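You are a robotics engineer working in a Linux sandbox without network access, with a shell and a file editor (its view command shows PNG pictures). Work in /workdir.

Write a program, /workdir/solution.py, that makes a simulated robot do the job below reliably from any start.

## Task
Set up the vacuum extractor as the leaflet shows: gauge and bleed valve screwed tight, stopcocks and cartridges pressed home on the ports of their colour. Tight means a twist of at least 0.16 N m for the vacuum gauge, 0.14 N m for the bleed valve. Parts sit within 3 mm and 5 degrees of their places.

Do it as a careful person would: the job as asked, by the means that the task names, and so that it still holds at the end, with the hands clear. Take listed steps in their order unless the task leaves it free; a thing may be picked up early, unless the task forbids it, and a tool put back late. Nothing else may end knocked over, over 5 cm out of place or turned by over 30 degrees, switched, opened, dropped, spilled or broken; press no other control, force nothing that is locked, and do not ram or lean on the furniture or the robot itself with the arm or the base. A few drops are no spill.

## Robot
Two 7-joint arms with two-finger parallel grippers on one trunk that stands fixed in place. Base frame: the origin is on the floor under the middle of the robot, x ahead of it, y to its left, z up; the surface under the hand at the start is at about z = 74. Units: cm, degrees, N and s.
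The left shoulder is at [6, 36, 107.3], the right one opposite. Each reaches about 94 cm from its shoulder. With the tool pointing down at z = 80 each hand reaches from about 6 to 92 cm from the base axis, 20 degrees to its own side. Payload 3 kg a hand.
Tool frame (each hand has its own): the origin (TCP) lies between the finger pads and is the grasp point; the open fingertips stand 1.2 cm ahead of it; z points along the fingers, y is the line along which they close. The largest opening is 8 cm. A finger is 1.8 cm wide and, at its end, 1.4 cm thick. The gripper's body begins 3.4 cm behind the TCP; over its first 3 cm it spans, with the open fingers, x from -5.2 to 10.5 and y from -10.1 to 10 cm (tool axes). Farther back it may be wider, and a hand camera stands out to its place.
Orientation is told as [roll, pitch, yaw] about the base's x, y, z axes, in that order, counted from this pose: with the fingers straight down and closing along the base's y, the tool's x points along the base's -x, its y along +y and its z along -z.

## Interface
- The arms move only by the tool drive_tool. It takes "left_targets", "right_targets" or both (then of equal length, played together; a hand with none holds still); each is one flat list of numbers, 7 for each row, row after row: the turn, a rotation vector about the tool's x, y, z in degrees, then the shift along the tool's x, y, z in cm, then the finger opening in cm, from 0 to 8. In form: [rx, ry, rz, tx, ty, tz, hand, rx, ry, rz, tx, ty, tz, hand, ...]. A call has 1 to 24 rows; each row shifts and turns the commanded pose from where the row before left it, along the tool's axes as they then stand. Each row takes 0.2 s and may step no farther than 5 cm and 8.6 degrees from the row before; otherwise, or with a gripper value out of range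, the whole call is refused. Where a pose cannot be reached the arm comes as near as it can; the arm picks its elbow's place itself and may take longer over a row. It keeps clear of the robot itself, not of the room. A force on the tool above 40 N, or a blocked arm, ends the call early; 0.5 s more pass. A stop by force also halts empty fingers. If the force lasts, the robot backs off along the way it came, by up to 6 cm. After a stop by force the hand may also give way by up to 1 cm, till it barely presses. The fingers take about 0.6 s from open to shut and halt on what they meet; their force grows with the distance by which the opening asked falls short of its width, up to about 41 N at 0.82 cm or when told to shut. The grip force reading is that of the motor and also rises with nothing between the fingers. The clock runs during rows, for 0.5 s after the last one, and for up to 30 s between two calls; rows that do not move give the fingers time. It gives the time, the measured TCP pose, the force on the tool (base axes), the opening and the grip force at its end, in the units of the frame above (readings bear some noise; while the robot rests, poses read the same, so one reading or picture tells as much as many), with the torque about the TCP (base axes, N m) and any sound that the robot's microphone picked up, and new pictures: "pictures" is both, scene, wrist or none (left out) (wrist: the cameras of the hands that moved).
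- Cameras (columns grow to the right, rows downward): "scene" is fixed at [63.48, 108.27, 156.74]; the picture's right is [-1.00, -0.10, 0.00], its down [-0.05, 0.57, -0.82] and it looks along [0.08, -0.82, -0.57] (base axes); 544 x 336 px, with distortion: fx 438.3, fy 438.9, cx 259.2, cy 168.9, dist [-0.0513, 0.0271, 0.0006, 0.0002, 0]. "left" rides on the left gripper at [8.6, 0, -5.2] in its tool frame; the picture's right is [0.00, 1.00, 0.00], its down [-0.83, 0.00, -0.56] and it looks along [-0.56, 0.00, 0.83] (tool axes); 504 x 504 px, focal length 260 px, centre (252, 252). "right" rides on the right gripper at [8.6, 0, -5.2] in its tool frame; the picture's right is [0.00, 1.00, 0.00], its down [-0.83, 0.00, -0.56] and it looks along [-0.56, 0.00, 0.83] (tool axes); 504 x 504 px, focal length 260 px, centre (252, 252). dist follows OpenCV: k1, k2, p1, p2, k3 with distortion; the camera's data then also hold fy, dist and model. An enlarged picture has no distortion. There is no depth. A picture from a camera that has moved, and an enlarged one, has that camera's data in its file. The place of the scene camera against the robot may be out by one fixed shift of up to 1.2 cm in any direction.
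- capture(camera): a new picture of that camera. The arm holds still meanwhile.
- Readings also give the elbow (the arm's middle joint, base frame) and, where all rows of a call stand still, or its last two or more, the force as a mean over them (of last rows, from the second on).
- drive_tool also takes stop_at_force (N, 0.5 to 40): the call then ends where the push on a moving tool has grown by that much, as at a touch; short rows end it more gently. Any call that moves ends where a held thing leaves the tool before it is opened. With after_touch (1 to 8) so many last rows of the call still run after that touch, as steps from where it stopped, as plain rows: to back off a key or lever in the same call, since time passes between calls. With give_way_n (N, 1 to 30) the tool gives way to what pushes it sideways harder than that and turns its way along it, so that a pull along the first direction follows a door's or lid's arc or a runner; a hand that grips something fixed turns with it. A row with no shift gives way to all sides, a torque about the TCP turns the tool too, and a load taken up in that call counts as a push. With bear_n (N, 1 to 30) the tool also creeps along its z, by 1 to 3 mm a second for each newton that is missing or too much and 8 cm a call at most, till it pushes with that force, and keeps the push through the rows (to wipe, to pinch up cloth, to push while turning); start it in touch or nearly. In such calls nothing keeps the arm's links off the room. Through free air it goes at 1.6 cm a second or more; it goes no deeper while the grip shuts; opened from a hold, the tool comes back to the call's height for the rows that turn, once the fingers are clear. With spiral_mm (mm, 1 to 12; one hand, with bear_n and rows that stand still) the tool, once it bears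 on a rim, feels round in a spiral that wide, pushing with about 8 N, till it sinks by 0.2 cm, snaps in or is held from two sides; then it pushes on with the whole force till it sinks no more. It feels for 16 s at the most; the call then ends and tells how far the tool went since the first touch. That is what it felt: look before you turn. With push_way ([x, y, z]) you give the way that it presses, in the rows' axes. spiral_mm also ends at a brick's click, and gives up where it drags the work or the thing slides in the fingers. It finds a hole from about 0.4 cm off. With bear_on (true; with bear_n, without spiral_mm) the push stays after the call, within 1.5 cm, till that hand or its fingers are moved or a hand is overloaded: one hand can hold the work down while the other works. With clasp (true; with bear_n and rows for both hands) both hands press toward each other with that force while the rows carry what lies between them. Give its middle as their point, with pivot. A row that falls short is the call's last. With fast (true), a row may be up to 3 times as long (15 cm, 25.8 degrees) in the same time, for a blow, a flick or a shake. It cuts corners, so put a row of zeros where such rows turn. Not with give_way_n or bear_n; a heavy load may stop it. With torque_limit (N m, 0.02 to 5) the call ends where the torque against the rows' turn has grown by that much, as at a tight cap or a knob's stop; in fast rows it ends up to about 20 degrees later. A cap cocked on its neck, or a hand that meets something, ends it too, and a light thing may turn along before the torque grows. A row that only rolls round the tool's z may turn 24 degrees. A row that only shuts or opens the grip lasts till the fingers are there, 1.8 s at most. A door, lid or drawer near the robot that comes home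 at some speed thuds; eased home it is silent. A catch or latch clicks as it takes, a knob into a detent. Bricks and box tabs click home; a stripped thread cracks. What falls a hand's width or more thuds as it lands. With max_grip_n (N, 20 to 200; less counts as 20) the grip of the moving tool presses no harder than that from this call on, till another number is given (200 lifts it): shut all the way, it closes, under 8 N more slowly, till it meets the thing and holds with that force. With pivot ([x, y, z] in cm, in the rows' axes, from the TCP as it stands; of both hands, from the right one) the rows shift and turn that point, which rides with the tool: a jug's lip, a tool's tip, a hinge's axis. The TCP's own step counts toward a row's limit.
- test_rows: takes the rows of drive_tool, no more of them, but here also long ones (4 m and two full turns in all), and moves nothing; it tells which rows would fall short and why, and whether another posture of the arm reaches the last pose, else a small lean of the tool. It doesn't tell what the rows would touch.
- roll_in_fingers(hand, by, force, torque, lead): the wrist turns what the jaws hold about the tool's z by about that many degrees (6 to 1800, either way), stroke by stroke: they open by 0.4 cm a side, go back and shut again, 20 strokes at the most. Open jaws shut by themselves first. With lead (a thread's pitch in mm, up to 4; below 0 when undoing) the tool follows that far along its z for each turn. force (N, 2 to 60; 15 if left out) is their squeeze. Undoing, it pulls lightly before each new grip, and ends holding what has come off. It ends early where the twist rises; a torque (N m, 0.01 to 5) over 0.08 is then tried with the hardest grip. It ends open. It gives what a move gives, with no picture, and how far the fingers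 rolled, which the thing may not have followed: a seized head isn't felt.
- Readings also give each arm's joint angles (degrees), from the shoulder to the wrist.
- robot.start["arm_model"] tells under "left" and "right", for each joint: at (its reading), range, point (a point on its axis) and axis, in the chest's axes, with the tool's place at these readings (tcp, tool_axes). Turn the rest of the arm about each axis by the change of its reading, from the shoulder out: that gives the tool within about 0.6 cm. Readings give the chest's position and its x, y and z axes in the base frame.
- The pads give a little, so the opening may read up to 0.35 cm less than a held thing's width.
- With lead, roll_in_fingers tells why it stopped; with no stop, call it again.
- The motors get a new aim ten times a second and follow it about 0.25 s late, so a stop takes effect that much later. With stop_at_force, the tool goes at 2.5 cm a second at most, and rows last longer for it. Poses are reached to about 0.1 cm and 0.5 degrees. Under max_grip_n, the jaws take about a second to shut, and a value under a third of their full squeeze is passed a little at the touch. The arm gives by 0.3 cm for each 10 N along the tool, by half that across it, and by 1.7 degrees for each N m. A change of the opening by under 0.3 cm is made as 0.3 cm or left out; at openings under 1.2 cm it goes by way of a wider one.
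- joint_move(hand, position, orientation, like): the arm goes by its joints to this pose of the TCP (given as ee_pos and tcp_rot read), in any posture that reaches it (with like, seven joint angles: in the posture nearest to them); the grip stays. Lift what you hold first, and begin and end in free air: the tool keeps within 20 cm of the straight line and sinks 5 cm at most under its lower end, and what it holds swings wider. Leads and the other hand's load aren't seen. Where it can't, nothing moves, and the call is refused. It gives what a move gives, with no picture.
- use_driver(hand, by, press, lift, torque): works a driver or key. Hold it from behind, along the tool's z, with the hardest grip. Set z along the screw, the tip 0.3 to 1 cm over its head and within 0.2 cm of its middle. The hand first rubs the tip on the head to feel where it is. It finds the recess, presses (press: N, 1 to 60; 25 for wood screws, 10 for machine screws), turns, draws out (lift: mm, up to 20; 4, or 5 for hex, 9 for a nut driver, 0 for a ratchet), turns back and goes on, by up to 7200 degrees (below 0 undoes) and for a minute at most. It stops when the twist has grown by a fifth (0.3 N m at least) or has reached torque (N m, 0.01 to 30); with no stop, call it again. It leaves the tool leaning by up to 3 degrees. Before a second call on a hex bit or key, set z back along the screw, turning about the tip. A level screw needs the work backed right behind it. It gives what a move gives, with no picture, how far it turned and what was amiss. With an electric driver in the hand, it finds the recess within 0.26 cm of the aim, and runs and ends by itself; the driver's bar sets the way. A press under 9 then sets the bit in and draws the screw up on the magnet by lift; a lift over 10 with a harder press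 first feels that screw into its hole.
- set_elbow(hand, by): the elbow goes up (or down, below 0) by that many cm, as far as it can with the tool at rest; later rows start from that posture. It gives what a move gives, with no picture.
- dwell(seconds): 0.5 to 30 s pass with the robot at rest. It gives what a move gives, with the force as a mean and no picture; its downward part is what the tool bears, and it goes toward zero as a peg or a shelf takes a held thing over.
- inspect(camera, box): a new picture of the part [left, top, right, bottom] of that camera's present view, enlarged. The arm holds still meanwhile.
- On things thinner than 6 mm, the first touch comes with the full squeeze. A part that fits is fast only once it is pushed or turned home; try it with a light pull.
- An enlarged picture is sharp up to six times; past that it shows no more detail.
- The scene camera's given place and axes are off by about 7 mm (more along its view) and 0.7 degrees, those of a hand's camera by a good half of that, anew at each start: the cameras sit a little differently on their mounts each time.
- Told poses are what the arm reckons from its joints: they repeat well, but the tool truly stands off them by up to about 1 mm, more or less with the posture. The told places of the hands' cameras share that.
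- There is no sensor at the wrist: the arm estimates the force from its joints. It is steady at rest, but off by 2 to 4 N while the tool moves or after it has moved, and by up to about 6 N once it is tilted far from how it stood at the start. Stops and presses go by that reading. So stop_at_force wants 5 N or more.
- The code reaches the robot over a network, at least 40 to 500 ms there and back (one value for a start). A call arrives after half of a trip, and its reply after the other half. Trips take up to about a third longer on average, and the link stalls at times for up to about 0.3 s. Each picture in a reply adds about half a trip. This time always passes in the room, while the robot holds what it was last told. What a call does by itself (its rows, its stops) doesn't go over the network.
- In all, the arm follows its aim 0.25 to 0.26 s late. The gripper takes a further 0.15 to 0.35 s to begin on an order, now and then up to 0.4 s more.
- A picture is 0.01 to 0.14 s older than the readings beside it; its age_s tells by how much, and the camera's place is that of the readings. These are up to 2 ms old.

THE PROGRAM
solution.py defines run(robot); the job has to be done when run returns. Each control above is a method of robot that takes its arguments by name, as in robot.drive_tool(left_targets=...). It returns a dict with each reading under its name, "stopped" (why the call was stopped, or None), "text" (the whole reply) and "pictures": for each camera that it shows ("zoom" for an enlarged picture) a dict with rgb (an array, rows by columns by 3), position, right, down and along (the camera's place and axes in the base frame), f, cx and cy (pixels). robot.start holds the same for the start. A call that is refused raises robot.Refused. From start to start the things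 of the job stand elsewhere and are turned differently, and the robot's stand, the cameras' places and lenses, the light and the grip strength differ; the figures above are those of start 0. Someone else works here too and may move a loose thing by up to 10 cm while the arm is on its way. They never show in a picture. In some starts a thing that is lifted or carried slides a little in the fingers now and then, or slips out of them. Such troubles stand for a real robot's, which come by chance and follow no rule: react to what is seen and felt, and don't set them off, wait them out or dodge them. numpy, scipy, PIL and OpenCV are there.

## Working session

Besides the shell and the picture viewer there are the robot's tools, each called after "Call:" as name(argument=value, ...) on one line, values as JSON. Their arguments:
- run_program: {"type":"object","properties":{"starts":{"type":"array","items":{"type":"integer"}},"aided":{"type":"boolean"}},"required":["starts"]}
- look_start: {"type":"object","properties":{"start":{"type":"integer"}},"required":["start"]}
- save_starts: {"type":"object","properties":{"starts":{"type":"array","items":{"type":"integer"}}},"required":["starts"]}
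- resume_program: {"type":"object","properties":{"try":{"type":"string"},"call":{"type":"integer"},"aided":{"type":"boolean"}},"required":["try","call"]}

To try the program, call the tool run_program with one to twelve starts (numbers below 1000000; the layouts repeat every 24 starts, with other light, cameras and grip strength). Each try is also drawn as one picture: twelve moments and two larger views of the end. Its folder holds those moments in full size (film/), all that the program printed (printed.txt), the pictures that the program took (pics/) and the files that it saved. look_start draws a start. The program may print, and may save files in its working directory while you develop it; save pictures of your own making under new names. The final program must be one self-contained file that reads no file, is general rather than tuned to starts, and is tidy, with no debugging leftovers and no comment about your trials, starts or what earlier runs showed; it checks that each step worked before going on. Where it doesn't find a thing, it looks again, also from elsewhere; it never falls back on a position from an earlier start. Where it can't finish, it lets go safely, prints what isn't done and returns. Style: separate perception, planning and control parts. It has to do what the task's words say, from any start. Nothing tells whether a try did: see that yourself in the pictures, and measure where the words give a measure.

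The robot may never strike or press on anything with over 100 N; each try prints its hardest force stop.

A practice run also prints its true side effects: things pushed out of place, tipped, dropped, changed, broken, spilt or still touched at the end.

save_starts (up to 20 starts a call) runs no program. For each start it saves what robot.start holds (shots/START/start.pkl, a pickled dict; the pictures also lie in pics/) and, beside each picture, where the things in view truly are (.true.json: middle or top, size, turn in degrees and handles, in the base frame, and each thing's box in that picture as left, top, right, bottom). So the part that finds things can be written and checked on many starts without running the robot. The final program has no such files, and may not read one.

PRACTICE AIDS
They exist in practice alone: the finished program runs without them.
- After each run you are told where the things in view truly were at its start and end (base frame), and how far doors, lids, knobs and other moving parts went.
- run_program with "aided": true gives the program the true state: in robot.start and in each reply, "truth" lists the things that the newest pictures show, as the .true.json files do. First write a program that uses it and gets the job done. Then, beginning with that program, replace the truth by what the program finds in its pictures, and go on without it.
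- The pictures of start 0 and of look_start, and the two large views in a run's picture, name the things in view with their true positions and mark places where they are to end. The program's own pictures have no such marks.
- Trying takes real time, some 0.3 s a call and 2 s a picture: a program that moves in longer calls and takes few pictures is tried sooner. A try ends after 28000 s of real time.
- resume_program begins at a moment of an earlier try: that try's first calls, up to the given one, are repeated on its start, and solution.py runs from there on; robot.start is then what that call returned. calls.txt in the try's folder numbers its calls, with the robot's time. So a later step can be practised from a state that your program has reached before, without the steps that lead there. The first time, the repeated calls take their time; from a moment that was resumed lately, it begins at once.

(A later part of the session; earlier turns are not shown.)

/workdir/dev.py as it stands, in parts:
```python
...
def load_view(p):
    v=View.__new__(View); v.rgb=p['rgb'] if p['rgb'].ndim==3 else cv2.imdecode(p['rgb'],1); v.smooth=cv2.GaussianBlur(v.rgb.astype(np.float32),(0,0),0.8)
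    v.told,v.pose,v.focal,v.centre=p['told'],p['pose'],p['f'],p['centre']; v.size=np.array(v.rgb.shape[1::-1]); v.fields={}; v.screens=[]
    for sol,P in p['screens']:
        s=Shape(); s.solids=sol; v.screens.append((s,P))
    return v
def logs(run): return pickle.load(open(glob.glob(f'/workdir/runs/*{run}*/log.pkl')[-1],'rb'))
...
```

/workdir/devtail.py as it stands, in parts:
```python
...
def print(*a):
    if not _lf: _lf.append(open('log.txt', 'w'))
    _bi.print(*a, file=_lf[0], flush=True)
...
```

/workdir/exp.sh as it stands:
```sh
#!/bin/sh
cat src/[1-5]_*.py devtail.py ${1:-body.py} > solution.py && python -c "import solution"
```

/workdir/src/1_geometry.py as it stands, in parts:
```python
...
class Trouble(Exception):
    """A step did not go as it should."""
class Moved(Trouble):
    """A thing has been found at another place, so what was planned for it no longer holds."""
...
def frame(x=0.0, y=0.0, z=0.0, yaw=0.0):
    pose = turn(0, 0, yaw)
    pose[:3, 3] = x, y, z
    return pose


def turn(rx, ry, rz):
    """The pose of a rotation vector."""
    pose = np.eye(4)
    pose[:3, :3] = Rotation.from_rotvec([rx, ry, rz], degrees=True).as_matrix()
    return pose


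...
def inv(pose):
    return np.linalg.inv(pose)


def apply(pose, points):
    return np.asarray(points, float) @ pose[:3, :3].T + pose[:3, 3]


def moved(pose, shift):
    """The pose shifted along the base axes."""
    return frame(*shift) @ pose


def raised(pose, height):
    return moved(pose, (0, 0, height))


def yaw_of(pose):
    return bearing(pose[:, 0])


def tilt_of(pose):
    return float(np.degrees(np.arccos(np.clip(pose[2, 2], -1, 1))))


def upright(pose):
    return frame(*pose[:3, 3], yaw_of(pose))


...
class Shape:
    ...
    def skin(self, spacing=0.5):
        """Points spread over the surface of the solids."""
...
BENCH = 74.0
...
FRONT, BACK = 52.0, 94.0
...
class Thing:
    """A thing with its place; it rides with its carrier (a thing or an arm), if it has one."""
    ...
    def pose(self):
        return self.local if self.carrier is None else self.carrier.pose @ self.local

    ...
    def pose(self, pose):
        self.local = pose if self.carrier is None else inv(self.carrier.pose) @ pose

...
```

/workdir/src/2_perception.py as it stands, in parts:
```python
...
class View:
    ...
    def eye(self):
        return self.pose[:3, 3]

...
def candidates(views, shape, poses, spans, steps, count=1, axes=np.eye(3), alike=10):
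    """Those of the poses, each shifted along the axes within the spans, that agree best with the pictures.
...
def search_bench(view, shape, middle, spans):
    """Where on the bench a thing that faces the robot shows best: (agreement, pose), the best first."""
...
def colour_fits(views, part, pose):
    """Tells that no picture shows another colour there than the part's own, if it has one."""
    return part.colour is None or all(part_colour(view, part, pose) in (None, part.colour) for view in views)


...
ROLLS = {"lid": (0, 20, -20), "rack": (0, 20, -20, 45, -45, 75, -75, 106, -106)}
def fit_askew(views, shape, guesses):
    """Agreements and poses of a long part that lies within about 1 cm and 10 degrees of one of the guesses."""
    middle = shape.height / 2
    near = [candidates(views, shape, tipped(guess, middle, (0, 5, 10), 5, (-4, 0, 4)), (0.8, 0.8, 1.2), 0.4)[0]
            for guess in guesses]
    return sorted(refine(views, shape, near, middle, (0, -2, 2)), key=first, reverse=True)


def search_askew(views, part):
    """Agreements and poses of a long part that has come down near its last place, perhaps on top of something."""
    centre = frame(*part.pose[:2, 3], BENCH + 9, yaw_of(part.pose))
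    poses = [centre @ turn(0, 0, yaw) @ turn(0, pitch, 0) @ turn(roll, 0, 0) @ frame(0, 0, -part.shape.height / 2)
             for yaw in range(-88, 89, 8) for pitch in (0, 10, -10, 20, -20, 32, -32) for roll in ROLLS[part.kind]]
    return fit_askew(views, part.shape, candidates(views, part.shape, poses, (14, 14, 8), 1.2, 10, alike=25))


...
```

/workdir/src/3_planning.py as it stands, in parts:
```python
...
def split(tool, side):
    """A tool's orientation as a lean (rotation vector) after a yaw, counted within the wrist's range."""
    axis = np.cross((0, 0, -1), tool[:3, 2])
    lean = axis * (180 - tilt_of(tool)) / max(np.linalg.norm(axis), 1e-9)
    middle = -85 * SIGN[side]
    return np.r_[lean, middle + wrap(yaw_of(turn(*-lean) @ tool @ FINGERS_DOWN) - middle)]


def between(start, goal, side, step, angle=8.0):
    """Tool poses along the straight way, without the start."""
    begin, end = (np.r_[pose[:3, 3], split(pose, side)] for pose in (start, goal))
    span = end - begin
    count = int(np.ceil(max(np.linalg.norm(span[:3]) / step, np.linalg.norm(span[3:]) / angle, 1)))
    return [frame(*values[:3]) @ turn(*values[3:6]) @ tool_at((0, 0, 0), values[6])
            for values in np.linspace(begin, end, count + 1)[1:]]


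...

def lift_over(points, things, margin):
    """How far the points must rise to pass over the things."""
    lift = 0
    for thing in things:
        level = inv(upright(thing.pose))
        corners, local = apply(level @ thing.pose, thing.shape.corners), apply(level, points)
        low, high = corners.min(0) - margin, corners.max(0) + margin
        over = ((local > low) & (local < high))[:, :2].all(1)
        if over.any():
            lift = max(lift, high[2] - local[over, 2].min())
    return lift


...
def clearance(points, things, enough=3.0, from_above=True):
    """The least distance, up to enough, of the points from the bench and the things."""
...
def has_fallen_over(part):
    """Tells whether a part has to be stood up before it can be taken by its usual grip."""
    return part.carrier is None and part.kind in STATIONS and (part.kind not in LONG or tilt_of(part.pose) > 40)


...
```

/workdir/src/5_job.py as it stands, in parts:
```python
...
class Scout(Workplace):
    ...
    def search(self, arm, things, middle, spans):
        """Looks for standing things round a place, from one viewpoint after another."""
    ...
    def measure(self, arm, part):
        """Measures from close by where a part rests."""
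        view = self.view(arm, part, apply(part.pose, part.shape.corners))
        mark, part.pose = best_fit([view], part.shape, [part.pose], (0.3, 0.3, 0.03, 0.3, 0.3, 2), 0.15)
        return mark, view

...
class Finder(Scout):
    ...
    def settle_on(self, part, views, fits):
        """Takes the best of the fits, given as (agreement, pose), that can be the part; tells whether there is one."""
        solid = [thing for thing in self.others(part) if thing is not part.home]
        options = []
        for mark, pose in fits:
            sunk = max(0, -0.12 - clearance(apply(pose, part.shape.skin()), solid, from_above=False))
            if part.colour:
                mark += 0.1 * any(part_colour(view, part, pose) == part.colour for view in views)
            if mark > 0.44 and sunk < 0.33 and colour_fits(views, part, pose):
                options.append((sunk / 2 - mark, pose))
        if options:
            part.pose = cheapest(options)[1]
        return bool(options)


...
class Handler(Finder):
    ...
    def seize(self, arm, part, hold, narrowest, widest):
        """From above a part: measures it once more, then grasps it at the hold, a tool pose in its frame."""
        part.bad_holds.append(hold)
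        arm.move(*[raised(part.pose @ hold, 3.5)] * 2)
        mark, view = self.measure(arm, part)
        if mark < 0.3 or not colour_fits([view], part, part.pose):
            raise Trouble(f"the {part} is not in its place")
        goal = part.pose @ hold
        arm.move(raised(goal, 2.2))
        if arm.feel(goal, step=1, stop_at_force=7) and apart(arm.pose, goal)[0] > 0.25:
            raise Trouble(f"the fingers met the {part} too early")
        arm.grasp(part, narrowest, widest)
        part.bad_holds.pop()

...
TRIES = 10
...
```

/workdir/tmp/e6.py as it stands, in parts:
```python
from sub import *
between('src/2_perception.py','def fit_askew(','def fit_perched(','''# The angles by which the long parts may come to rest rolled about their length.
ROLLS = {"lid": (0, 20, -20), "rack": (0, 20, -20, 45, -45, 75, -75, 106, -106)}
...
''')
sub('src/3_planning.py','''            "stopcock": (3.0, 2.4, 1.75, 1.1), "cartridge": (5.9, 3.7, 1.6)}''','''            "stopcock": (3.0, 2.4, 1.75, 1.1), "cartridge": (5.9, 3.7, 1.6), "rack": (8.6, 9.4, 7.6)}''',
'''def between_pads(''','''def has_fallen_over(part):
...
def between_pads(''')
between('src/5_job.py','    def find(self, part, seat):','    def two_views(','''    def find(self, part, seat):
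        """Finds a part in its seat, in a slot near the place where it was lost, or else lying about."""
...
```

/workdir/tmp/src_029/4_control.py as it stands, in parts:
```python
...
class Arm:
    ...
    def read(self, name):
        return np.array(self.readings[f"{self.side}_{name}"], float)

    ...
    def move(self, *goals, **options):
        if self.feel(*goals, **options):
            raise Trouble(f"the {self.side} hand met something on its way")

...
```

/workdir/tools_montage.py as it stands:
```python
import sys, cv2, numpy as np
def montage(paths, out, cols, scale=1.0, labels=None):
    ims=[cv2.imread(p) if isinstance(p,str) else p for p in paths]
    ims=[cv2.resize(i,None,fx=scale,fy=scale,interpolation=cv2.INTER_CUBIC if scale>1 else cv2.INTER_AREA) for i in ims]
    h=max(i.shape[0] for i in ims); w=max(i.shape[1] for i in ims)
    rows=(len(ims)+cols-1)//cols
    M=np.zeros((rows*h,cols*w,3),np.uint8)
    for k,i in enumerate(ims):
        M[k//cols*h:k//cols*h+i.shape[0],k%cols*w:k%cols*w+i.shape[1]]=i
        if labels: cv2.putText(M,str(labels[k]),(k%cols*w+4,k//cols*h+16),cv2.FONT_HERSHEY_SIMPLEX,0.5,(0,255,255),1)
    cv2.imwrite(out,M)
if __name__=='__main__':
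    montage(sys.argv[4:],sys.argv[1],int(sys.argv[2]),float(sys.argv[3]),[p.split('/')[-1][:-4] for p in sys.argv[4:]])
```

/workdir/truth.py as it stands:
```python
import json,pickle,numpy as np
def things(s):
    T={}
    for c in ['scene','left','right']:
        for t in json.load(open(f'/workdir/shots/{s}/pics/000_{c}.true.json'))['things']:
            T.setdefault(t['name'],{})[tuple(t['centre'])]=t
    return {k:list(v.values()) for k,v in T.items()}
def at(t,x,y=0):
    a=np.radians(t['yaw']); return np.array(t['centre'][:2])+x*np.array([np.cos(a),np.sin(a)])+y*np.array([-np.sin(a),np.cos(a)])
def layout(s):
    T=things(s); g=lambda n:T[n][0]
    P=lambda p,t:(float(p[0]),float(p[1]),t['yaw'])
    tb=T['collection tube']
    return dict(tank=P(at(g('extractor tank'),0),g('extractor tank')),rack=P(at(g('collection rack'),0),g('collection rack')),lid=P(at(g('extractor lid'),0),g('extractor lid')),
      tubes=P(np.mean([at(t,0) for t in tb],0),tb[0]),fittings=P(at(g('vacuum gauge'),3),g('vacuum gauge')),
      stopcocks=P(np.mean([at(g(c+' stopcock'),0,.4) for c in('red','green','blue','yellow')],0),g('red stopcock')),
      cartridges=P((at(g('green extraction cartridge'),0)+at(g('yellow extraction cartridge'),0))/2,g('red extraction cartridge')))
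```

```bash
cd /workdir && cat > tmp/t_long2.py <<'EOF'
from dev import *
import re
def search_askew(views, part):
    shape=part.shape; skin=shape.skin(1.0)
    centre = frame(*part.pose[:2, 3], 0, yaw_of(part.pose))
    poses = [centre @ turn(0, 0, yaw) @ turn(0, pitch, 0) @ turn(roll, 0, 0) @ frame(0, 0, -shape.height / 2)
             for yaw in range(-88, 89, 8) for pitch in (0, 10, -10, 20, -20, 32, -32) for roll in ROLLS[part.kind]]
    poses=[raised(p,BENCH+6-apply(p,skin)[:,2].min()) for p in poses]
    rough=candidates(views, shape, poses, (14, 14, 6), 1.2, 10, alike=25)
    return rough, fit_askew(views, shape, rough)
pl=lambda p,sh:'(%.1f %.1f %.1f yaw %.0f tilt %.0f)'%(*apply(p,(0,0,sh.height/2)),yaw_of(p),tilt_of(p))
cases=[('030_start113',(12,13),'rack',frame(61.8,34.6,87,-96.5)),('030_start117',(12,13),'rack',frame(62.4,27.2,87,-93)),('030_start119',(13,14),'rack',frame(62,32,87,-93)),
('030_start111',(13,14),'rack',frame(66.4,17.6,87,-93)),('030_start115',(12,13),'rack',frame(66.6,17.6,87,-91)),('030_start116',(12,13),'rack',frame(66.1,19.8,87,-85)),
('028_start103',(20,23),'lid',frame(68.9,-2.8,87,-78)),('028_start107',(15,18),'rack',frame(70.8,14.9,87,-74)),('028_start102',(22,25),'rack',frame(72,11.1,87,-81))]
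import sys
for run,idx,kind,lost in cases[int(sys.argv[1])::2]:
    L=logs(run); views=[load_view(L[i]) for i in idx]; part=Thing(kind,lost); sh=part.shape; t=time.time()
    rough,fits=search_askew(views,part)
    print(run,[L[i]['tag'] for i in idx],'%.0fs'%(time.time()-t), ' '.join('%.2f%s'%(m,pl(p,sh)) for m,p in fits[:3]))
    t=time.time(); r=search_bench(views[0],sh,lost[:2,3],(18,18)); print('    bench %.0fs'%(time.time()-t),'%.2f'%r[0][0],pl(r[0][1],sh),flush=True)
EOF
(OMP_NUM_THREADS=1 python -c "exec(open('tmp/t_long2.py').read())" 0 > tmp/o0.txt 2>&1 &
OMP_NUM_THREADS=1 python -c "exec(open('tmp/t_long2.py').read())" 1 > tmp/o1.txt 2>&1; wait); cat tmp/o0.txt tmp/o1.txt
```

```text
030_start113 ['askew', 'askew'] 129s 0.90(62.1 34.8 79.0 yaw -96 tilt 0) 0.55(63.7 33.9 81.8 yaw -99 tilt 94) 0.52(60.8 35.6 83.8 yaw -100 tilt 84)
    bench 3s 0.96 (62.0 34.8 79.0 yaw -96 tilt 0)
030_start119 ['askew', 'askew'] 114s 0.87(59.3 37.1 79.1 yaw -98 tilt 0) 0.63(58.9 36.8 76.6 yaw -98 tilt 120) 0.59(62.5 36.7 77.7 yaw -98 tilt 126)
    bench 4s 0.88 (59.3 37.1 79.0 yaw -98 tilt 0)
030_start115 ['askew', 'askew'] 95s 0.85(63.9 27.4 84.2 yaw -88 tilt 31) 0.43(79.7 30.2 84.1 yaw -112 tilt 69) 0.43(80.7 31.4 78.0 yaw -98 tilt 102)
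    bench 4s 0.31 (64.0 30.3 79.0 yaw -86 tilt 0)
028_start103 ['search', 'search'] 62s 0.67(68.7 -5.6 85.9 yaw -87 tilt 2) 0.67(68.7 -5.5 85.9 yaw -87 tilt 1) 0.67(68.7 -5.6 85.9 yaw -87 tilt 2)
    bench 4s 0.22 (70.6 -7.1 76.6 yaw -87 tilt 0)
028_start102 ['search', 'search'] 82s 0.75(83.0 8.6 74.7 yaw -63 tilt 110) 0.69(82.2 10.2 77.4 yaw -63 tilt 109) 0.57(80.3 12.5 79.7 yaw -62 tilt 117)
    bench 3s 0.42 (81.7 7.2 79.1 yaw -63 tilt 0)
030_start117 ['askew', 'askew'] 129s 0.87(60.6 33.0 79.2 yaw -89 tilt 0) 0.59(59.5 32.1 83.8 yaw -83 tilt 82) 0.56(59.1 32.2 81.0 yaw -91 tilt 83)
    bench 3s 0.90 (60.7 33.0 79.0 yaw -89 tilt 0)
030_start111 ['askew', 'askew'] 102s 0.83(55.6 20.2 76.3 yaw -91 tilt 110) 0.79(56.3 20.5 79.5 yaw -91 tilt 114) 0.73(56.3 21.4 79.5 yaw -91 tilt 114)
    bench 3s 0.39 (56.4 19.9 79.0 yaw -90 tilt 0)
030_start116 ['askew', 'askew'] 108s 0.82(54.6 29.9 75.8 yaw -88 tilt 109) 0.79(57.9 30.0 76.3 yaw -89 tilt 102) 0.76(55.4 28.5 78.7 yaw -87 tilt 113)
    bench 3s 0.39 (55.6 30.1 79.1 yaw -88 tilt 0)
028_start107 ['search', 'search'] 103s 0.75(74.7 18.5 78.8 yaw -38 tilt 92) 0.72(74.5 18.9 80.0 yaw -40 tilt 89) 0.70(73.6 19.4 79.0 yaw -38 tilt 91)
    bench 3s 0.37 (73.9 18.4 79.1 yaw -35 tilt 0)
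```

```bash
cd /workdir && python - <<'EOF'
import re
def sub(path, a, b):
    s=open(path).read(); assert s.count(a)==1,(path,a,s.count(a)); open(path,'w').write(s.replace(a,b))
sub('src/3_planning.py','''    count = int(np.ceil(max(np.linalg.norm(span[:3]) / step, np.linalg.norm(span[3:]) / angle, 1)))
''','''    count = int(np.ceil(max(np.linalg.norm(span[:3]) / step, (np.linalg.norm(span[3:6]) + abs(span[6])) / angle, 1)))
''')
sub('src/2_perception.py','''    centre = frame(*part.pose[:2, 3], BENCH + 9, yaw_of(part.pose))
    poses = [centre @ turn(0, 0, yaw) @ turn(0, pitch, 0) @ turn(roll, 0, 0) @ frame(0, 0, -part.shape.height / 2)
             for yaw in range(-88, 89, 8) for pitch in (0, 10, -10, 20, -20, 32, -32) for roll in ROLLS[part.kind]]
    return fit_askew(views, part.shape, candidates(views, part.shape, poses, (14, 14, 8), 1.2, 10, alike=25))
''','''    shape, skin = part.shape, part.shape.skin(1.0)
    poses = [upright(part.pose) @ turn(0, 0, yaw) @ turn(0, pitch, 0) @ turn(roll, 0, 0) @ frame(z=-shape.height / 2)
             for yaw in range(-88, 89, 8) for pitch in (0, 10, -10, 20, -20, 32, -32) for roll in ROLLS[part.kind]]
    poses = [raised(pose, BENCH + 6 - apply(pose, skin)[:, 2].min()) for pose in poses]
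    return fit_askew(views, shape, candidates(views, shape, poses, (14, 14, 6), 1.2, 10, alike=25))
''')
sub('src/5_job.py','''            sunk = max(0, -0.12 - clearance(apply(pose, part.shape.skin()), solid, from_above=False))
''','''            skin = apply(pose, part.shape.skin())
            over_bench = skin[skin[:, 0] >= min(FRONT, np.median(skin[:, 0]))]
            sunk = max(0, -0.12 - clearance(over_bench, solid, from_above=False))
''')
sub('src/5_job.py','''        arm.move(*[raised(part.pose @ hold, 3.5)] * 2)
        mark, view = self.measure(arm, part)
        if mark < 0.3 or not colour_fits([view], part, part.pose):
            raise Trouble(f"the {part} is not in its place")
        goal = part.pose @ hold
        arm.move(raised(goal, 2.2))
''','''        before = part.pose
        arm.move(*[short_of(before @ hold, 3.5)] * 2)
        mark, view = self.measure(arm, part)
        if mark < 0.3 or not colour_fits([view], part, part.pose):
            raise Trouble(f"the {part} is not in its place")
        spin = yaw_of(inv(before) @ part.pose)
        if abs(spin) > 8 and part.carrier is not None:
            raise Moved(f"the {part} is turned otherwise than it seemed")
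        goal = part.pose @ turn(0, 0, -spin * has_fallen_over(part)) @ hold
        arm.move(short_of(goal, 2.2))
''')
sub('src/3_planning.py','''def lift_over(points, things, margin):''','''def short_of(tool, distance):
    """The tool pose drawn back as nearly upward as it can go without a finger brushing what lies between them."""
    way = np.eye(3)[2] - tool[2, 1] * tool[:3, 1]
    return moved(tool, distance * way / np.linalg.norm(way))


def lift_over(points, things, margin):''')
EOF
grep -n "raised(part.pose @ hold, 8)\|raised(tool, 6)" src/5_job.py
```

```text
305:            self.travel(arm, raised(part.pose @ hold, 8))
397:        self.travel(arm, raised(tool, 6))
```

```bash
cd /workdir && sed -i 's/self.travel(arm, raised(part.pose @ hold, 8))/self.travel(arm, short_of(part.pose @ hold, 8))/; s/self.travel(arm, raised(tool, 6))/self.travel(arm, short_of(tool, 6))/' src/5_job.py && grep -hE "\] measure [a-z ]*(stopcock|tube|gauge|valve|cartridge) " runs/02[3-9]*/log.txt runs/030*/log.txt | python -c "
import sys,re
n=0;big=[]
for l in sys.stdin:
    m=re.search(r'rot \[(.*?)\]',l); v=[float(x) for x in m.group(1).split()]; n+=1
    if abs(v[2])>4 and 'tilt 0.' in l: big.append(l[:150])
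print(n,len(big)); print('\n'.join(big[:10]))"
cat > tmp/b3.py <<'EOF'
SEED = 3; TRIES = 6
EOF
sed 1d tmp/b2.py >> tmp/b3.py
python - <<'EOF'
s=open('/workdir/tmp/b3.py').read()
s=s.replace("SEED = 3; TRIES = 6","SEED = 3; MODES = ['r', 'lg', 'lg', 'r', 'rlg']; TRIES = 6")
open('/workdir/tmp/b3.py','w').write(s)
EOF
./exp.sh tmp/b3.py
```

```text
322 0
```

Call:
run_program(starts=[120,121,122,123,124,125,126,127,128,129])

```text
start 120: the program ran to its end; ended at 1696 s after 518 calls; force stops 1, the hardest at 40 N; side effects: none; picture: runs/031_start120/film.png
truly, at the start (base frame, cm): extractor tank middle [70.6, 3.4, 79.8], turned -91.0 degrees; collection rack middle [58.7, 30.0, 79.0], turned -90.0 degrees; collection tube middle [85.8, 34.3, 79.3], turned -120.0 degrees; collection tube middle [83.5, 30.4, 79.3], turned -120.0 degrees; collection tube middle [81.2, 26.5, 79.3], turned -120.0 degrees; collection tube middle [79.0, 22.6, 79.3], turned -120.0 degrees; extractor lid middle [63.3, -29.2, 76.6], turned -83.0 degrees; vacuum gauge middle [68.9, 35.7, 76.5], turned -78.0 degrees; bleed valve middle [70.2, 29.9, 76.4], turned -78.0 degrees; red stopcock middle [74.2, -26.9, 76.3], turned -90.0 degrees; yellow stopcock middle [74.2, -17.9, 76.3], turned -90.0 degrees; green stopcock middle [74.2, -31.4, 76.3], turned -90.0 degrees; blue stopcock middle [74.2, -22.4, 76.3], turned -90.0 degrees; red extraction cartridge middle [83.2, -18.5, 78.2], turned -80.0 degrees; yellow extraction cartridge middle [84.8, -27.3, 78.2], turned -80.0 degrees; green extraction cartridge middle [82.4, -14.1, 78.2], turned -80.0 degrees
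truly, at the end (base frame, cm): extractor tank middle [68.5, 1.9, 79.8], turned -89.0 degrees; collection rack middle [58.4, 30.0, 79.0], turned -89.0 degrees; collection tube middle [85.8, 34.3, 79.3], turned -120.0 degrees; collection tube middle [83.5, 30.4, 79.3], turned -120.0 degrees; collection tube middle [81.2, 26.5, 79.3], turned -120.0 degrees; collection tube middle [79.0, 22.6, 79.3], turned -120.0 degrees; extractor lid middle [59.4, 7.8, 82.4], turned -165.0 degrees; vacuum gauge middle [62.6, -3.4, 75.5], turned 43.0 degrees; bleed valve middle [68.7, 37.2, 77.5], turned 104.0 degrees; red stopcock middle [74.2, -26.9, 76.3], turned -90.0 degrees; yellow stopcock middle [74.2, -17.9, 76.3], turned -90.0 degrees; green stopcock middle [74.2, -31.4, 76.3], turned -90.0 degrees; blue stopcock middle [74.2, -22.4, 76.3], turned -90.0 degrees; red extraction cartridge middle [83.2, -18.5, 78.2], turned -80.0 degrees; yellow extraction cartridge middle [84.8, -27.3, 78.2], turned -80.0 degrees; green extraction cartridge middle [82.4, -14.1, 78.2], turned -80.0 degrees

start 121: the program ran to its end; ended at 416 s after 125 calls; force stops 0; side effects: vm lid on the floor; picture: runs/031_start121/film.png
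truly, at the start (base frame, cm): extractor tank middle [78.9, 7.4, 79.8], turned -98.0 degrees; collection rack middle [60.9, 24.0, 79.0], turned -87.0 degrees; collection tube middle [81.1, 39.4, 79.3], turned -58.0 degrees; collection tube middle [83.5, 35.6, 79.3], turned -58.0 degrees; collection tube middle [85.8, 31.7, 79.3], turned -58.0 degrees; collection tube middle [88.2, 27.9, 79.3], turned -58.0 degrees; extractor lid middle [58.5, -18.9, 76.6], turned -89.0 degrees; vacuum gauge middle [69.3, 25.7, 76.5], turned -95.0 degrees; bleed valve middle [68.7, 19.7, 76.4], turned -95.0 degrees; red stopcock middle [72.9, -17.5, 76.3], turned -66.0 degrees; yellow stopcock middle [69.2, -9.3, 76.3], turned -66.0 degrees; green stopcock middle [74.8, -21.6, 76.3], turned -66.0 degrees; blue stopcock middle [71.1, -13.4, 76.3], turned -66.0 degrees; red extraction cartridge middle [83.7, -19.6, 78.2], turned -81.0 degrees; yellow extraction cartridge middle [85.1, -28.5, 78.2], turned -81.0 degrees; green extraction cartridge middle [82.9, -15.2, 78.2], turned -81.0 degrees
truly, at the end (base frame, cm): extractor tank middle [59.9, 8.1, 79.8], turned -80.0 degrees; collection rack middle [60.0, 8.0, 80.0], turned -80.0 degrees; collection tube middle [81.1, 39.4, 79.3], turned -58.0 degrees; collection tube middle [83.5, 35.6, 79.3], turned -58.0 degrees; collection tube middle [85.8, 31.7, 79.3], turned -58.0 degrees; collection tube middle [88.2, 27.9, 79.3], turned -58.0 degrees; extractor lid middle [17.1, -62.9, 2.8], turned 65.0 degrees; vacuum gauge middle [69.3, 25.7, 76.5], turned -95.0 degrees; bleed valve middle [68.7, 19.7, 76.4], turned -95.0 degrees; red stopcock middle [72.9, -17.5, 76.3], turned -66.0 degrees; yellow stopcock middle [69.2, -9.3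, 76.3], turned -66.0 degrees; green stopcock middle [74.8, -21.6, 76.3], turned -66.0 degrees; blue stopcock middle [71.1, -13.4, 76.3], turned -66.0 degrees; red extraction cartridge middle [83.7, -19.6, 78.2], turned -81.0 degrees; yellow extraction cartridge middle [85.1, -28.5, 78.2], turned -81.0 degrees; green extraction cartridge middle [82.9, -15.2, 78.2], turned -81.0 degrees

start 122: the program ran to its end; ended at 628 s after 185 calls; force stops 0; side effects: none; picture: runs/031_start122/film.png
truly, at the start (base frame, cm): extractor tank middle [76.0, 5.0, 79.8], turned -115.0 degrees; collection rack middle [60.4, 33.6, 79.0], turned -76.0 degrees; collection tube middle [80.1, 40.6, 79.3], turned -75.0 degrees; collection tube middle [81.2, 36.2, 79.3], turned -75.0 degrees; collection tube middle [82.3, 31.9, 79.3], turned -75.0 degrees; collection tube middle [83.5, 27.5, 79.3], turned -75.0 degrees; extractor lid middle [64.5, -24.3, 76.6], turned -94.0 degrees; vacuum gauge middle [70.1, 28.2, 76.5], turned -86.0 degrees; bleed valve middle [70.6, 22.2, 76.4], turned -86.0 degrees; red stopcock middle [74.6, -20.0, 76.3], turned -93.0 degrees; yellow stopcock middle [75.1, -11.0, 76.3], turned -93.0 degrees; green stopcock middle [74.4, -24.5, 76.3], turned -93.0 degrees; blue stopcock middle [74.9, -15.5, 76.3], turned -93.0 degrees; red extraction cartridge middle [84.1, -16.7, 78.2], turned -68.0 degrees; yellow extraction cartridge middle [87.5, -25.1, 78.2], turned -68.0 degrees; green extraction cartridge middle [82.3, -12.6, 78.2], turned -68.0 degrees
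truly, at the end (base frame, cm): extractor tank middle [63.3, 4.1, 79.8], turned -110.0 degrees; collection rack middle [60.8, 34.0, 79.0], turned -76.0 degrees; collection tube middle [80.1, 40.6, 79.3], turned -75.0 degrees; collection tube middle [81.2, 36.2, 79.3], turned -75.0 degrees; collection tube middle [82.3, 31.9, 79.3], turned -75.0 degrees; collection tube middle [83.5, 27.5, 79.3], turned -75.0 degrees; extractor lid middle [63.3, 4.1, 85.9], turned -110.0 degrees; vacuum gauge middle [70.1, 28.2, 76.5], turned -86.0 degrees; bleed valve middle [70.6, 22.2, 76.4], turned -86.0 degrees; red stopcock middle [74.6, -20.0, 76.3], turned -93.0 degrees; yellow stopcock middle [75.2, -11.0, 76.3], turned -94.0 degrees; green stopcock middle [74.4, -24.5, 76.3], turned -93.0 degrees; blue stopcock middle [74.9, -15.5, 76.3], turned -93.0 degrees; red extraction cartridge middle [84.1, -16.7, 78.2], turned -68.0 degrees; yellow extraction cartridge middle [87.5, -25.1, 78.2], turned -68.0 degrees; green extraction cartridge middle [82.3, -12.6, 78.2], turned -68.0 degrees

start 123: the program ran to its end; ended at 545 s after 112 calls; force stops 2, the hardest at 44 N; side effects: none; picture: runs/031_start123/film.png
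truly, at the start (base frame, cm): extractor tank middle [74.7, 7.0, 79.8], turned -58.0 degrees; collection rack middle [61.7, 39.4, 79.0], turned -92.0 degrees; collection tube middle [85.0, 39.9, 79.3], turned -95.0 degrees; collection tube middle [84.6, 35.4, 79.3], turned -95.0 degrees; collection tube middle [84.1, 30.9, 79.3], turned -95.0 degrees; collection tube middle [83.7, 26.4, 79.3], turned -95.0 degrees; extractor lid middle [59.0, -20.7, 76.6], turned -94.0 degrees; vacuum gauge middle [70.7, 31.5, 76.5], turned -68.0 degrees; bleed valve middle [72.9, 25.9, 76.4], turned -68.0 degrees; red stopcock middle [72.8, -17.6, 76.3], turned -102.0 degrees; yellow stopcock middle [74.6, -8.8, 76.3], turned -102.0 degrees; green stopcock middle [71.8, -22.0, 76.3], turned -102.0 degrees; blue stopcock middle [73.7, -13.2, 76.3], turned -102.0 degrees; red extraction cartridge middle [81.4, -18.3, 78.2], turned -82.0 degrees; yellow extraction cartridge middle [82.6, -27.2, 78.2], turned -82.0 degrees; green extraction cartridge middle [80.8, -13.8, 78.2], turned -82.0 degrees
truly, at the end (base frame, cm): extractor tank middle [64.8, 10.1, 79.8], turned -70.0 degrees; collection rack middle [62.0, 30.6, 80.1], turned -58.0 degrees; collection tube middle [85.0, 39.9, 79.3], turned -95.0 degrees; collection tube middle [84.6, 35.4, 79.3], turned -95.0 degrees; collection tube middle [84.1, 30.9, 79.3], turned -95.0 degrees; collection tube middle [83.7, 26.4, 79.3], turned -95.0 degrees; extractor lid middle [59.0, -20.7, 76.6], turned -94.0 degrees; vacuum gauge middle [70.7, 31.5, 76.5], turned -73.0 degrees; bleed valve middle [73.0, 26.0, 76.4], turned -69.0 degrees; red stopcock middle [72.8, -17.6, 76.3], turned -102.0 degrees; yellow stopcock middle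 [74.6, -8.8, 76.3], turned -102.0 degrees; green stopcock middle [71.8, -22.0, 76.3], turned -102.0 degrees; blue stopcock middle [73.7, -13.2, 76.3], turned -102.0 degrees; red extraction cartridge middle [81.4, -18.3, 78.2], turned -82.0 degrees; yellow extraction cartridge middle [82.6, -27.2, 78.2], turned -82.0 degrees; green extraction cartridge middle [80.8, -13.8, 78.2], turned -82.0 degrees

start 124: the program ran to its end; ended at 231 s after 83 calls; force stops 0; side effects: none; picture: runs/031_start124/film.png
truly, at the start (base frame, cm): extractor tank middle [78.1, 3.1, 79.8], turned -73.0 degrees; collection rack middle [59.2, 29.4, 79.0], turned -85.0 degrees; collection tube middle [84.1, 36.0, 79.3], turned -95.0 degrees; collection tube middle [83.7, 31.6, 79.3], turned -95.0 degrees; collection tube middle [83.3, 27.1, 79.3], turned -95.0 degrees; collection tube middle [82.9, 22.6, 79.3], turned -95.0 degrees; extractor lid middle [59.4, -25.9, 76.6], turned -85.0 degrees; vacuum gauge middle [70.4, 34.5, 76.5], turned -107.0 degrees; bleed valve middle [68.7, 28.7, 76.4], turned -107.0 degrees; red stopcock middle [70.6, -27.8, 76.3], turned -90.0 degrees; yellow stopcock middle [70.7, -18.8, 76.3], turned -90.0 degrees; green stopcock middle [70.6, -32.3, 76.3], turned -90.0 degrees; blue stopcock middle [70.7, -23.3, 76.3], turned -90.0 degrees; red extraction cartridge middle [81.7, -23.7, 78.2], turned -63.0 degrees; yellow extraction cartridge middle [85.8, -31.7, 78.2], turned -63.0 degrees; green extraction cartridge middle [79.7, -19.7, 78.2], turned -63.0 degrees
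truly, at the end (base frame, cm): extractor tank middle [67.9, 4.9, 79.8], turned -70.0 degrees; collection rack middle [68.0, 5.0, 80.0], turned -70.0 degrees; collection tube middle [84.1, 36.0, 79.3], turned -95.0 degrees; collection tube middle [83.7, 31.6, 79.3], turned -95.0 degrees; collection tube middle [83.3, 27.1, 79.3], turned -95.0 degrees; collection tube middle [82.9, 22.6, 79.3], turned -95.0 degrees; extractor lid middle [59.4, -25.9, 76.6], turned -85.0 degrees; vacuum gauge middle [70.4, 34.5, 76.5], turned -107.0 degrees; bleed valve middle [68.7, 28.7, 76.4], turned -107.0 degrees; red stopcock middle [70.6, -27.8, 76.3], turned -90.0 degrees; yellow stopcock middle [70.7, -18.8, 76.3], turned -90.0 degrees; green stopcock middle [70.6, -32.3, 76.3], turned -90.0 degrees; blue stopcock middle [70.7, -23.3, 76.3], turned -90.0 degrees; red extraction cartridge middle [81.7, -23.7, 78.2], turned -63.0 degrees; yellow extraction cartridge middle [85.8, -31.7, 78.2], turned -63.0 degrees; green extraction cartridge middle [79.7, -19.7, 78.2], turned -63.0 degrees

start 125: the program ran to its end; ended at 958 s after 298 calls; force stops 0; side effects: none; picture: runs/031_start125/film.png
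truly, at the start (base frame, cm): extractor tank middle [75.8, 5.1, 79.8], turned -62.0 degrees; collection rack middle [59.5, 25.7, 79.0], turned -89.0 degrees; collection tube middle [80.2, 37.6, 79.3], turned -82.0 degrees; collection tube middle [80.9, 33.2, 79.3], turned -82.0 degrees; collection tube middle [81.5, 28.7, 79.3], turned -82.0 degrees; collection tube middle [82.1, 24.2, 79.3], turned -82.0 degrees; extractor lid middle [63.9, -23.8, 76.6], turned -82.0 degrees; vacuum gauge middle [73.9, 37.3, 76.5], turned -97.0 degrees; bleed valve middle [73.2, 31.4, 76.4], turned -97.0 degrees; red stopcock middle [75.6, -22.3, 76.3], turned -99.0 degrees; yellow stopcock middle [77.1, -13.4, 76.3], turned -99.0 degrees; green stopcock middle [74.9, -26.7, 76.3], turned -99.0 degrees; blue stopcock middle [76.3, -17.9, 76.3], turned -99.0 degrees; red extraction cartridge middle [85.1, -16.0, 78.2], turned -100.0 degrees; yellow extraction cartridge middle [83.6, -24.8, 78.2], turned -100.0 degrees; green extraction cartridge middle [85.9, -11.5, 78.2], turned -100.0 degrees
truly, at the end (base frame, cm): extractor tank middle [66.1, 4.1, 79.8], turned -110.0 degrees; collection rack middle [59.5, 25.7, 79.0], turned -89.0 degrees; collection tube middle [80.2, 37.6, 79.3], turned -82.0 degrees; collection tube middle [80.9, 33.2, 79.3], turned -82.0 degrees; collection tube middle [81.5, 28.7, 79.3], turned -82.0 degrees; collection tube middle [82.1, 24.2, 79.3], turned -82.0 degrees; extractor lid middle [66.1, 4.0, 85.9], turned -110.0 degrees; vacuum gauge middle [69.7, 13.8, 89.4], turned -111.0 degrees; bleed valve middle [73.1, 31.2, 76.4], turned -149.0 degrees; red stopcock middle [75.6, -22.3, 76.3], turned -99.0 degrees; yellow stopcock middle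 [77.1, -13.4, 76.3], turned -99.0 degrees; green stopcock middle [74.9, -26.7, 76.3], turned -99.0 degrees; blue stopcock middle [76.3, -17.9, 76.3], turned -99.0 degrees; red extraction cartridge middle [85.1, -16.0, 78.2], turned -100.0 degrees; yellow extraction cartridge middle [83.6, -24.8, 78.2], turned -100.0 degrees; green extraction cartridge middle [85.9, -11.5, 78.2], turned -100.0 degrees

start 126: the program ran to its end; ended at 788 s after 216 calls; force stops 0; side effects: none; picture: runs/031_start126/film.png
truly, at the start (base frame, cm): extractor tank middle [76.0, 6.8, 79.8], turned -103.0 degrees; collection rack middle [59.4, 33.3, 79.0], turned -84.0 degrees; collection tube middle [86.0, 42.9, 79.3], turned -95.0 degrees; collection tube middle [85.6, 38.5, 79.3], turned -95.0 degrees; collection tube middle [85.3, 34.0, 79.3], turned -95.0 degrees; collection tube middle [84.9, 29.5, 79.3], turned -95.0 degrees; extractor lid middle [58.9, -22.3, 76.6], turned -93.0 degrees; vacuum gauge middle [72.3, 29.2, 76.5], turned -92.0 degrees; bleed valve middle [72.1, 23.2, 76.4], turned -92.0 degrees; red stopcock middle [74.9, -26.8, 76.3], turned -86.0 degrees; yellow stopcock middle [74.2, -17.9, 76.3], turned -86.0 degrees; green stopcock middle [75.2, -31.3, 76.3], turned -86.0 degrees; blue stopcock middle [74.5, -22.4, 76.3], turned -86.0 degrees; red extraction cartridge middle [86.8, -16.5, 78.2], turned -107.0 degrees; yellow extraction cartridge middle [84.2, -25.1, 78.2], turned -107.0 degrees; green extraction cartridge middle [88.1, -12.2, 78.2], turned -107.0 degrees
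truly, at the end (base frame, cm): extractor tank middle [67.5, 4.8, 79.8], turned -80.0 degrees; collection rack middle [59.3, 33.3, 79.0], turned -86.0 degrees; collection tube middle [86.0, 42.9, 79.3], turned -95.0 degrees; collection tube middle [85.6, 38.5, 79.3], turned -95.0 degrees; collection tube middle [85.3, 34.0, 79.3], turned -95.0 degrees; collection tube middle [84.9, 29.5, 79.3], turned -95.0 degrees; extractor lid middle [67.4, 4.8, 85.9], turned -80.0 degrees; vacuum gauge middle [65.5, 15.1, 89.4], turned -77.0 degrees; bleed valve middle [69.2, -5.4, 89.3], turned 46.0 degrees; red stopcock middle [74.9, -26.8, 76.3], turned -86.0 degrees; yellow stopcock middle [74.2, -17.9, 76.3], turned -86.0 degrees; green stopcock middle [75.2, -31.3, 76.3], turned -86.0 degrees; blue stopcock middle [74.5, -22.4, 76.3], turned -86.0 degrees; red extraction cartridge middle [86.8, -16.5, 78.2], turned -107.0 degrees; yellow extraction cartridge middle [84.2, -25.1, 78.2], turned -107.0 degrees; green extraction cartridge middle [88.1, -12.2, 78.2], turned -107.0 degrees

start 127: the program ran to its end; ended at 722 s after 163 calls; force stops 0; side effects: vm lid on the floor; picture: runs/031_start127/film.png
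truly, at the start (base frame, cm): extractor tank middle [70.0, 5.6, 79.8], turned -66.0 degrees; collection rack middle [66.4, 33.0, 79.0], turned -90.0 degrees; collection tube middle [86.3, 34.1, 79.3], turned -93.0 degrees; collection tube middle [86.1, 29.6, 79.3], turned -93.0 degrees; collection tube middle [85.9, 25.1, 79.3], turned -93.0 degrees; collection tube middle [85.6, 20.6, 79.3], turned -93.0 degrees; extractor lid middle [60.4, -23.7, 76.6], turned -94.0 degrees; vacuum gauge middle [74.4, 31.1, 76.5], turned -63.0 degrees; bleed valve middle [77.1, 25.7, 76.4], turned -63.0 degrees; red stopcock middle [74.3, -23.4, 76.3], turned -64.0 degrees; yellow stopcock middle [70.4, -15.3, 76.3], turned -64.0 degrees; green stopcock middle [76.3, -27.5, 76.3], turned -64.0 degrees; blue stopcock middle [72.4, -19.3, 76.3], turned -64.0 degrees; red extraction cartridge middle [82.4, -19.6, 78.2], turned -91.0 degrees; yellow extraction cartridge middle [82.2, -28.6, 78.2], turned -91.0 degrees; green extraction cartridge middle [82.4, -15.1, 78.2], turned -91.0 degrees
truly, at the end (base frame, cm): extractor tank middle [67.8, 6.0, 79.8], turned -70.0 degrees; collection rack middle [77.2, 20.0, 76.0], turned -31.0 degrees; collection tube middle [86.3, 34.1, 79.3], turned -93.0 degrees; collection tube middle [86.1, 29.6, 79.3], turned -93.0 degrees; collection tube middle [85.9, 25.1, 79.3], turned -93.0 degrees; collection tube middle [85.7, 20.6, 79.3], turned -93.0 degrees; extractor lid middle [47.6, -12.2, 2.6], turned 160.0 degrees; vacuum gauge middle [74.4, 31.0, 76.5], turned -63.0 degrees; bleed valve middle [69.3, 30.6, 75.1], turned -12.0 degrees; red stopcock middle [74.3, -23.4, 76.3], turned -64.0 degrees; yellow stopcock middle [70.4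, -15.3, 76.3], turned -64.0 degrees; green stopcock middle [76.3, -27.5, 76.3], turned -64.0 degrees; blue stopcock middle [72.4, -19.3, 76.3], turned -64.0 degrees; red extraction cartridge middle [82.4, -19.6, 78.2], turned -91.0 degrees; yellow extraction cartridge middle [82.2, -28.6, 78.2], turned -91.0 degrees; green extraction cartridge middle [82.4, -15.1, 78.2], turned -91.0 degrees

start 128: the program ran to its end; ended at 886 s after 285 calls; force stops 0; side effects: none; picture: runs/031_start128/film.png
truly, at the start (base frame, cm): extractor tank middle [76.8, 2.2, 79.8], turned -73.0 degrees; collection rack middle [60.1, 36.4, 79.0], turned -99.0 degrees; collection tube middle [84.9, 41.5, 79.3], turned -98.0 degrees; collection tube middle [84.3, 37.0, 79.3], turned -98.0 degrees; collection tube middle [83.7, 32.6, 79.3], turned -98.0 degrees; collection tube middle [83.1, 28.1, 79.3], turned -98.0 degrees; extractor lid middle [63.0, -28.0, 76.6], turned -98.0 degrees; vacuum gauge middle [70.7, 35.8, 76.5], turned -65.0 degrees; bleed valve middle [73.2, 30.3, 76.4], turned -65.0 degrees; red stopcock middle [73.8, -27.4, 76.3], turned -85.0 degrees; yellow stopcock middle [72.9, -18.5, 76.3], turned -85.0 degrees; green stopcock middle [74.2, -31.9, 76.3], turned -85.0 degrees; blue stopcock middle [73.4, -22.9, 76.3], turned -85.0 degrees; red extraction cartridge middle [82.2, -20.0, 78.2], turned -69.0 degrees; yellow extraction cartridge middle [85.3, -28.5, 78.2], turned -69.0 degrees; green extraction cartridge middle [80.6, -15.8, 78.2], turned -69.0 degrees
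truly, at the end (base frame, cm): extractor tank middle [68.9, 2.2, 79.8], turned -90.0 degrees; collection rack middle [61.6, 43.4, 79.0], turned -99.0 degrees; collection tube middle [84.9, 41.5, 79.3], turned -98.0 degrees; collection tube middle [84.3, 37.0, 79.3], turned -98.0 degrees; collection tube middle [83.7, 32.6, 79.3], turned -98.0 degrees; collection tube middle [83.1, 28.1, 79.3], turned -98.0 degrees; extractor lid middle [68.8, 2.2, 85.9], turned -90.0 degrees; vacuum gauge middle [68.8, 12.6, 89.4], turned -82.0 degrees; bleed valve middle [68.9, -8.2, 89.3], turned 89.0 degrees; red stopcock middle [73.8, -27.4, 76.3], turned -85.0 degrees; yellow stopcock middle [72.9, -18.5, 76.3], turned -85.0 degrees; green stopcock middle [74.2, -31.9, 76.3], turned -85.0 degrees; blue stopcock middle [73.4, -22.9, 76.3], turned -85.0 degrees; red extraction cartridge middle [82.2, -20.0, 78.2], turned -69.0 degrees; yellow extraction cartridge middle [85.3, -28.5, 78.2], turned -69.0 degrees; green extraction cartridge middle [80.6, -15.8, 78.2], turned -69.0 degrees

start 129: the program ran to its end; ended at 770 s after 243 calls; force stops 0; side effects: none; picture: runs/031_start129/film.png
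truly, at the start (base frame, cm): extractor tank middle [71.8, 8.3, 79.8], turned -118.0 degrees; collection rack middle [58.9, 35.3, 79.0], turned -90.0 degrees; collection tube middle [83.0, 44.2, 79.3], turned -105.0 degrees; collection tube middle [81.8, 39.8, 79.3], turned -105.0 degrees; collection tube middle [80.7, 35.5, 79.3], turned -105.0 degrees; collection tube middle [79.5, 31.1, 79.3], turned -105.0 degrees; extractor lid middle [58.1, -25.1, 76.6], turned -92.0 degrees; vacuum gauge middle [68.2, 34.0, 76.5], turned -99.0 degrees; bleed valve middle [67.3, 28.1, 76.4], turned -99.0 degrees; red stopcock middle [71.1, -22.2, 76.3], turned -93.0 degrees; yellow stopcock middle [71.6, -13.2, 76.3], turned -93.0 degrees; green stopcock middle [70.9, -26.7, 76.3], turned -93.0 degrees; blue stopcock middle [71.3, -17.7, 76.3], turned -93.0 degrees; red extraction cartridge middle [80.0, -14.1, 78.2], turned -72.0 degrees; yellow extraction cartridge middle [82.8, -22.7, 78.2], turned -72.0 degrees; green extraction cartridge middle [78.6, -9.9, 78.2], turned -72.0 degrees
truly, at the end (base frame, cm): extractor tank middle [68.0, 4.9, 79.8], turned -80.0 degrees; collection rack middle [58.9, 35.3, 79.0], turned -90.0 degrees; collection tube middle [83.0, 44.2, 79.3], turned -105.0 degrees; collection tube middle [81.8, 39.8, 79.3], turned -105.0 degrees; collection tube middle [80.7, 35.5, 79.3], turned -105.0 degrees; collection tube middle [79.5, 31.1, 79.3], turned -105.0 degrees; extractor lid middle [67.9, 4.9, 85.9], turned -80.0 degrees; vacuum gauge middle [69.7, 21.0, 76.0], turned -88.0 degrees; bleed valve middle [69.7, -5.3, 89.3], turned -90.0 degrees; red stopcock middle [71.1, -22.2, 76.3], turned -93.0 degrees; yellow stopcock middle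 [71.6, -13.2, 76.3], turned -93.0 degrees; green stopcock middle [70.9, -26.7, 76.3], turned -93.0 degrees; blue stopcock middle [71.3, -17.7, 76.3], turned -93.0 degrees; red extraction cartridge middle [80.0, -14.1, 78.2], turned -72.0 degrees; yellow extraction cartridge middle [82.8, -22.7, 78.2], turned -72.0 degrees; green extraction cartridge middle [78.6, -9.9, 78.2], turned -72.0 degrees
```

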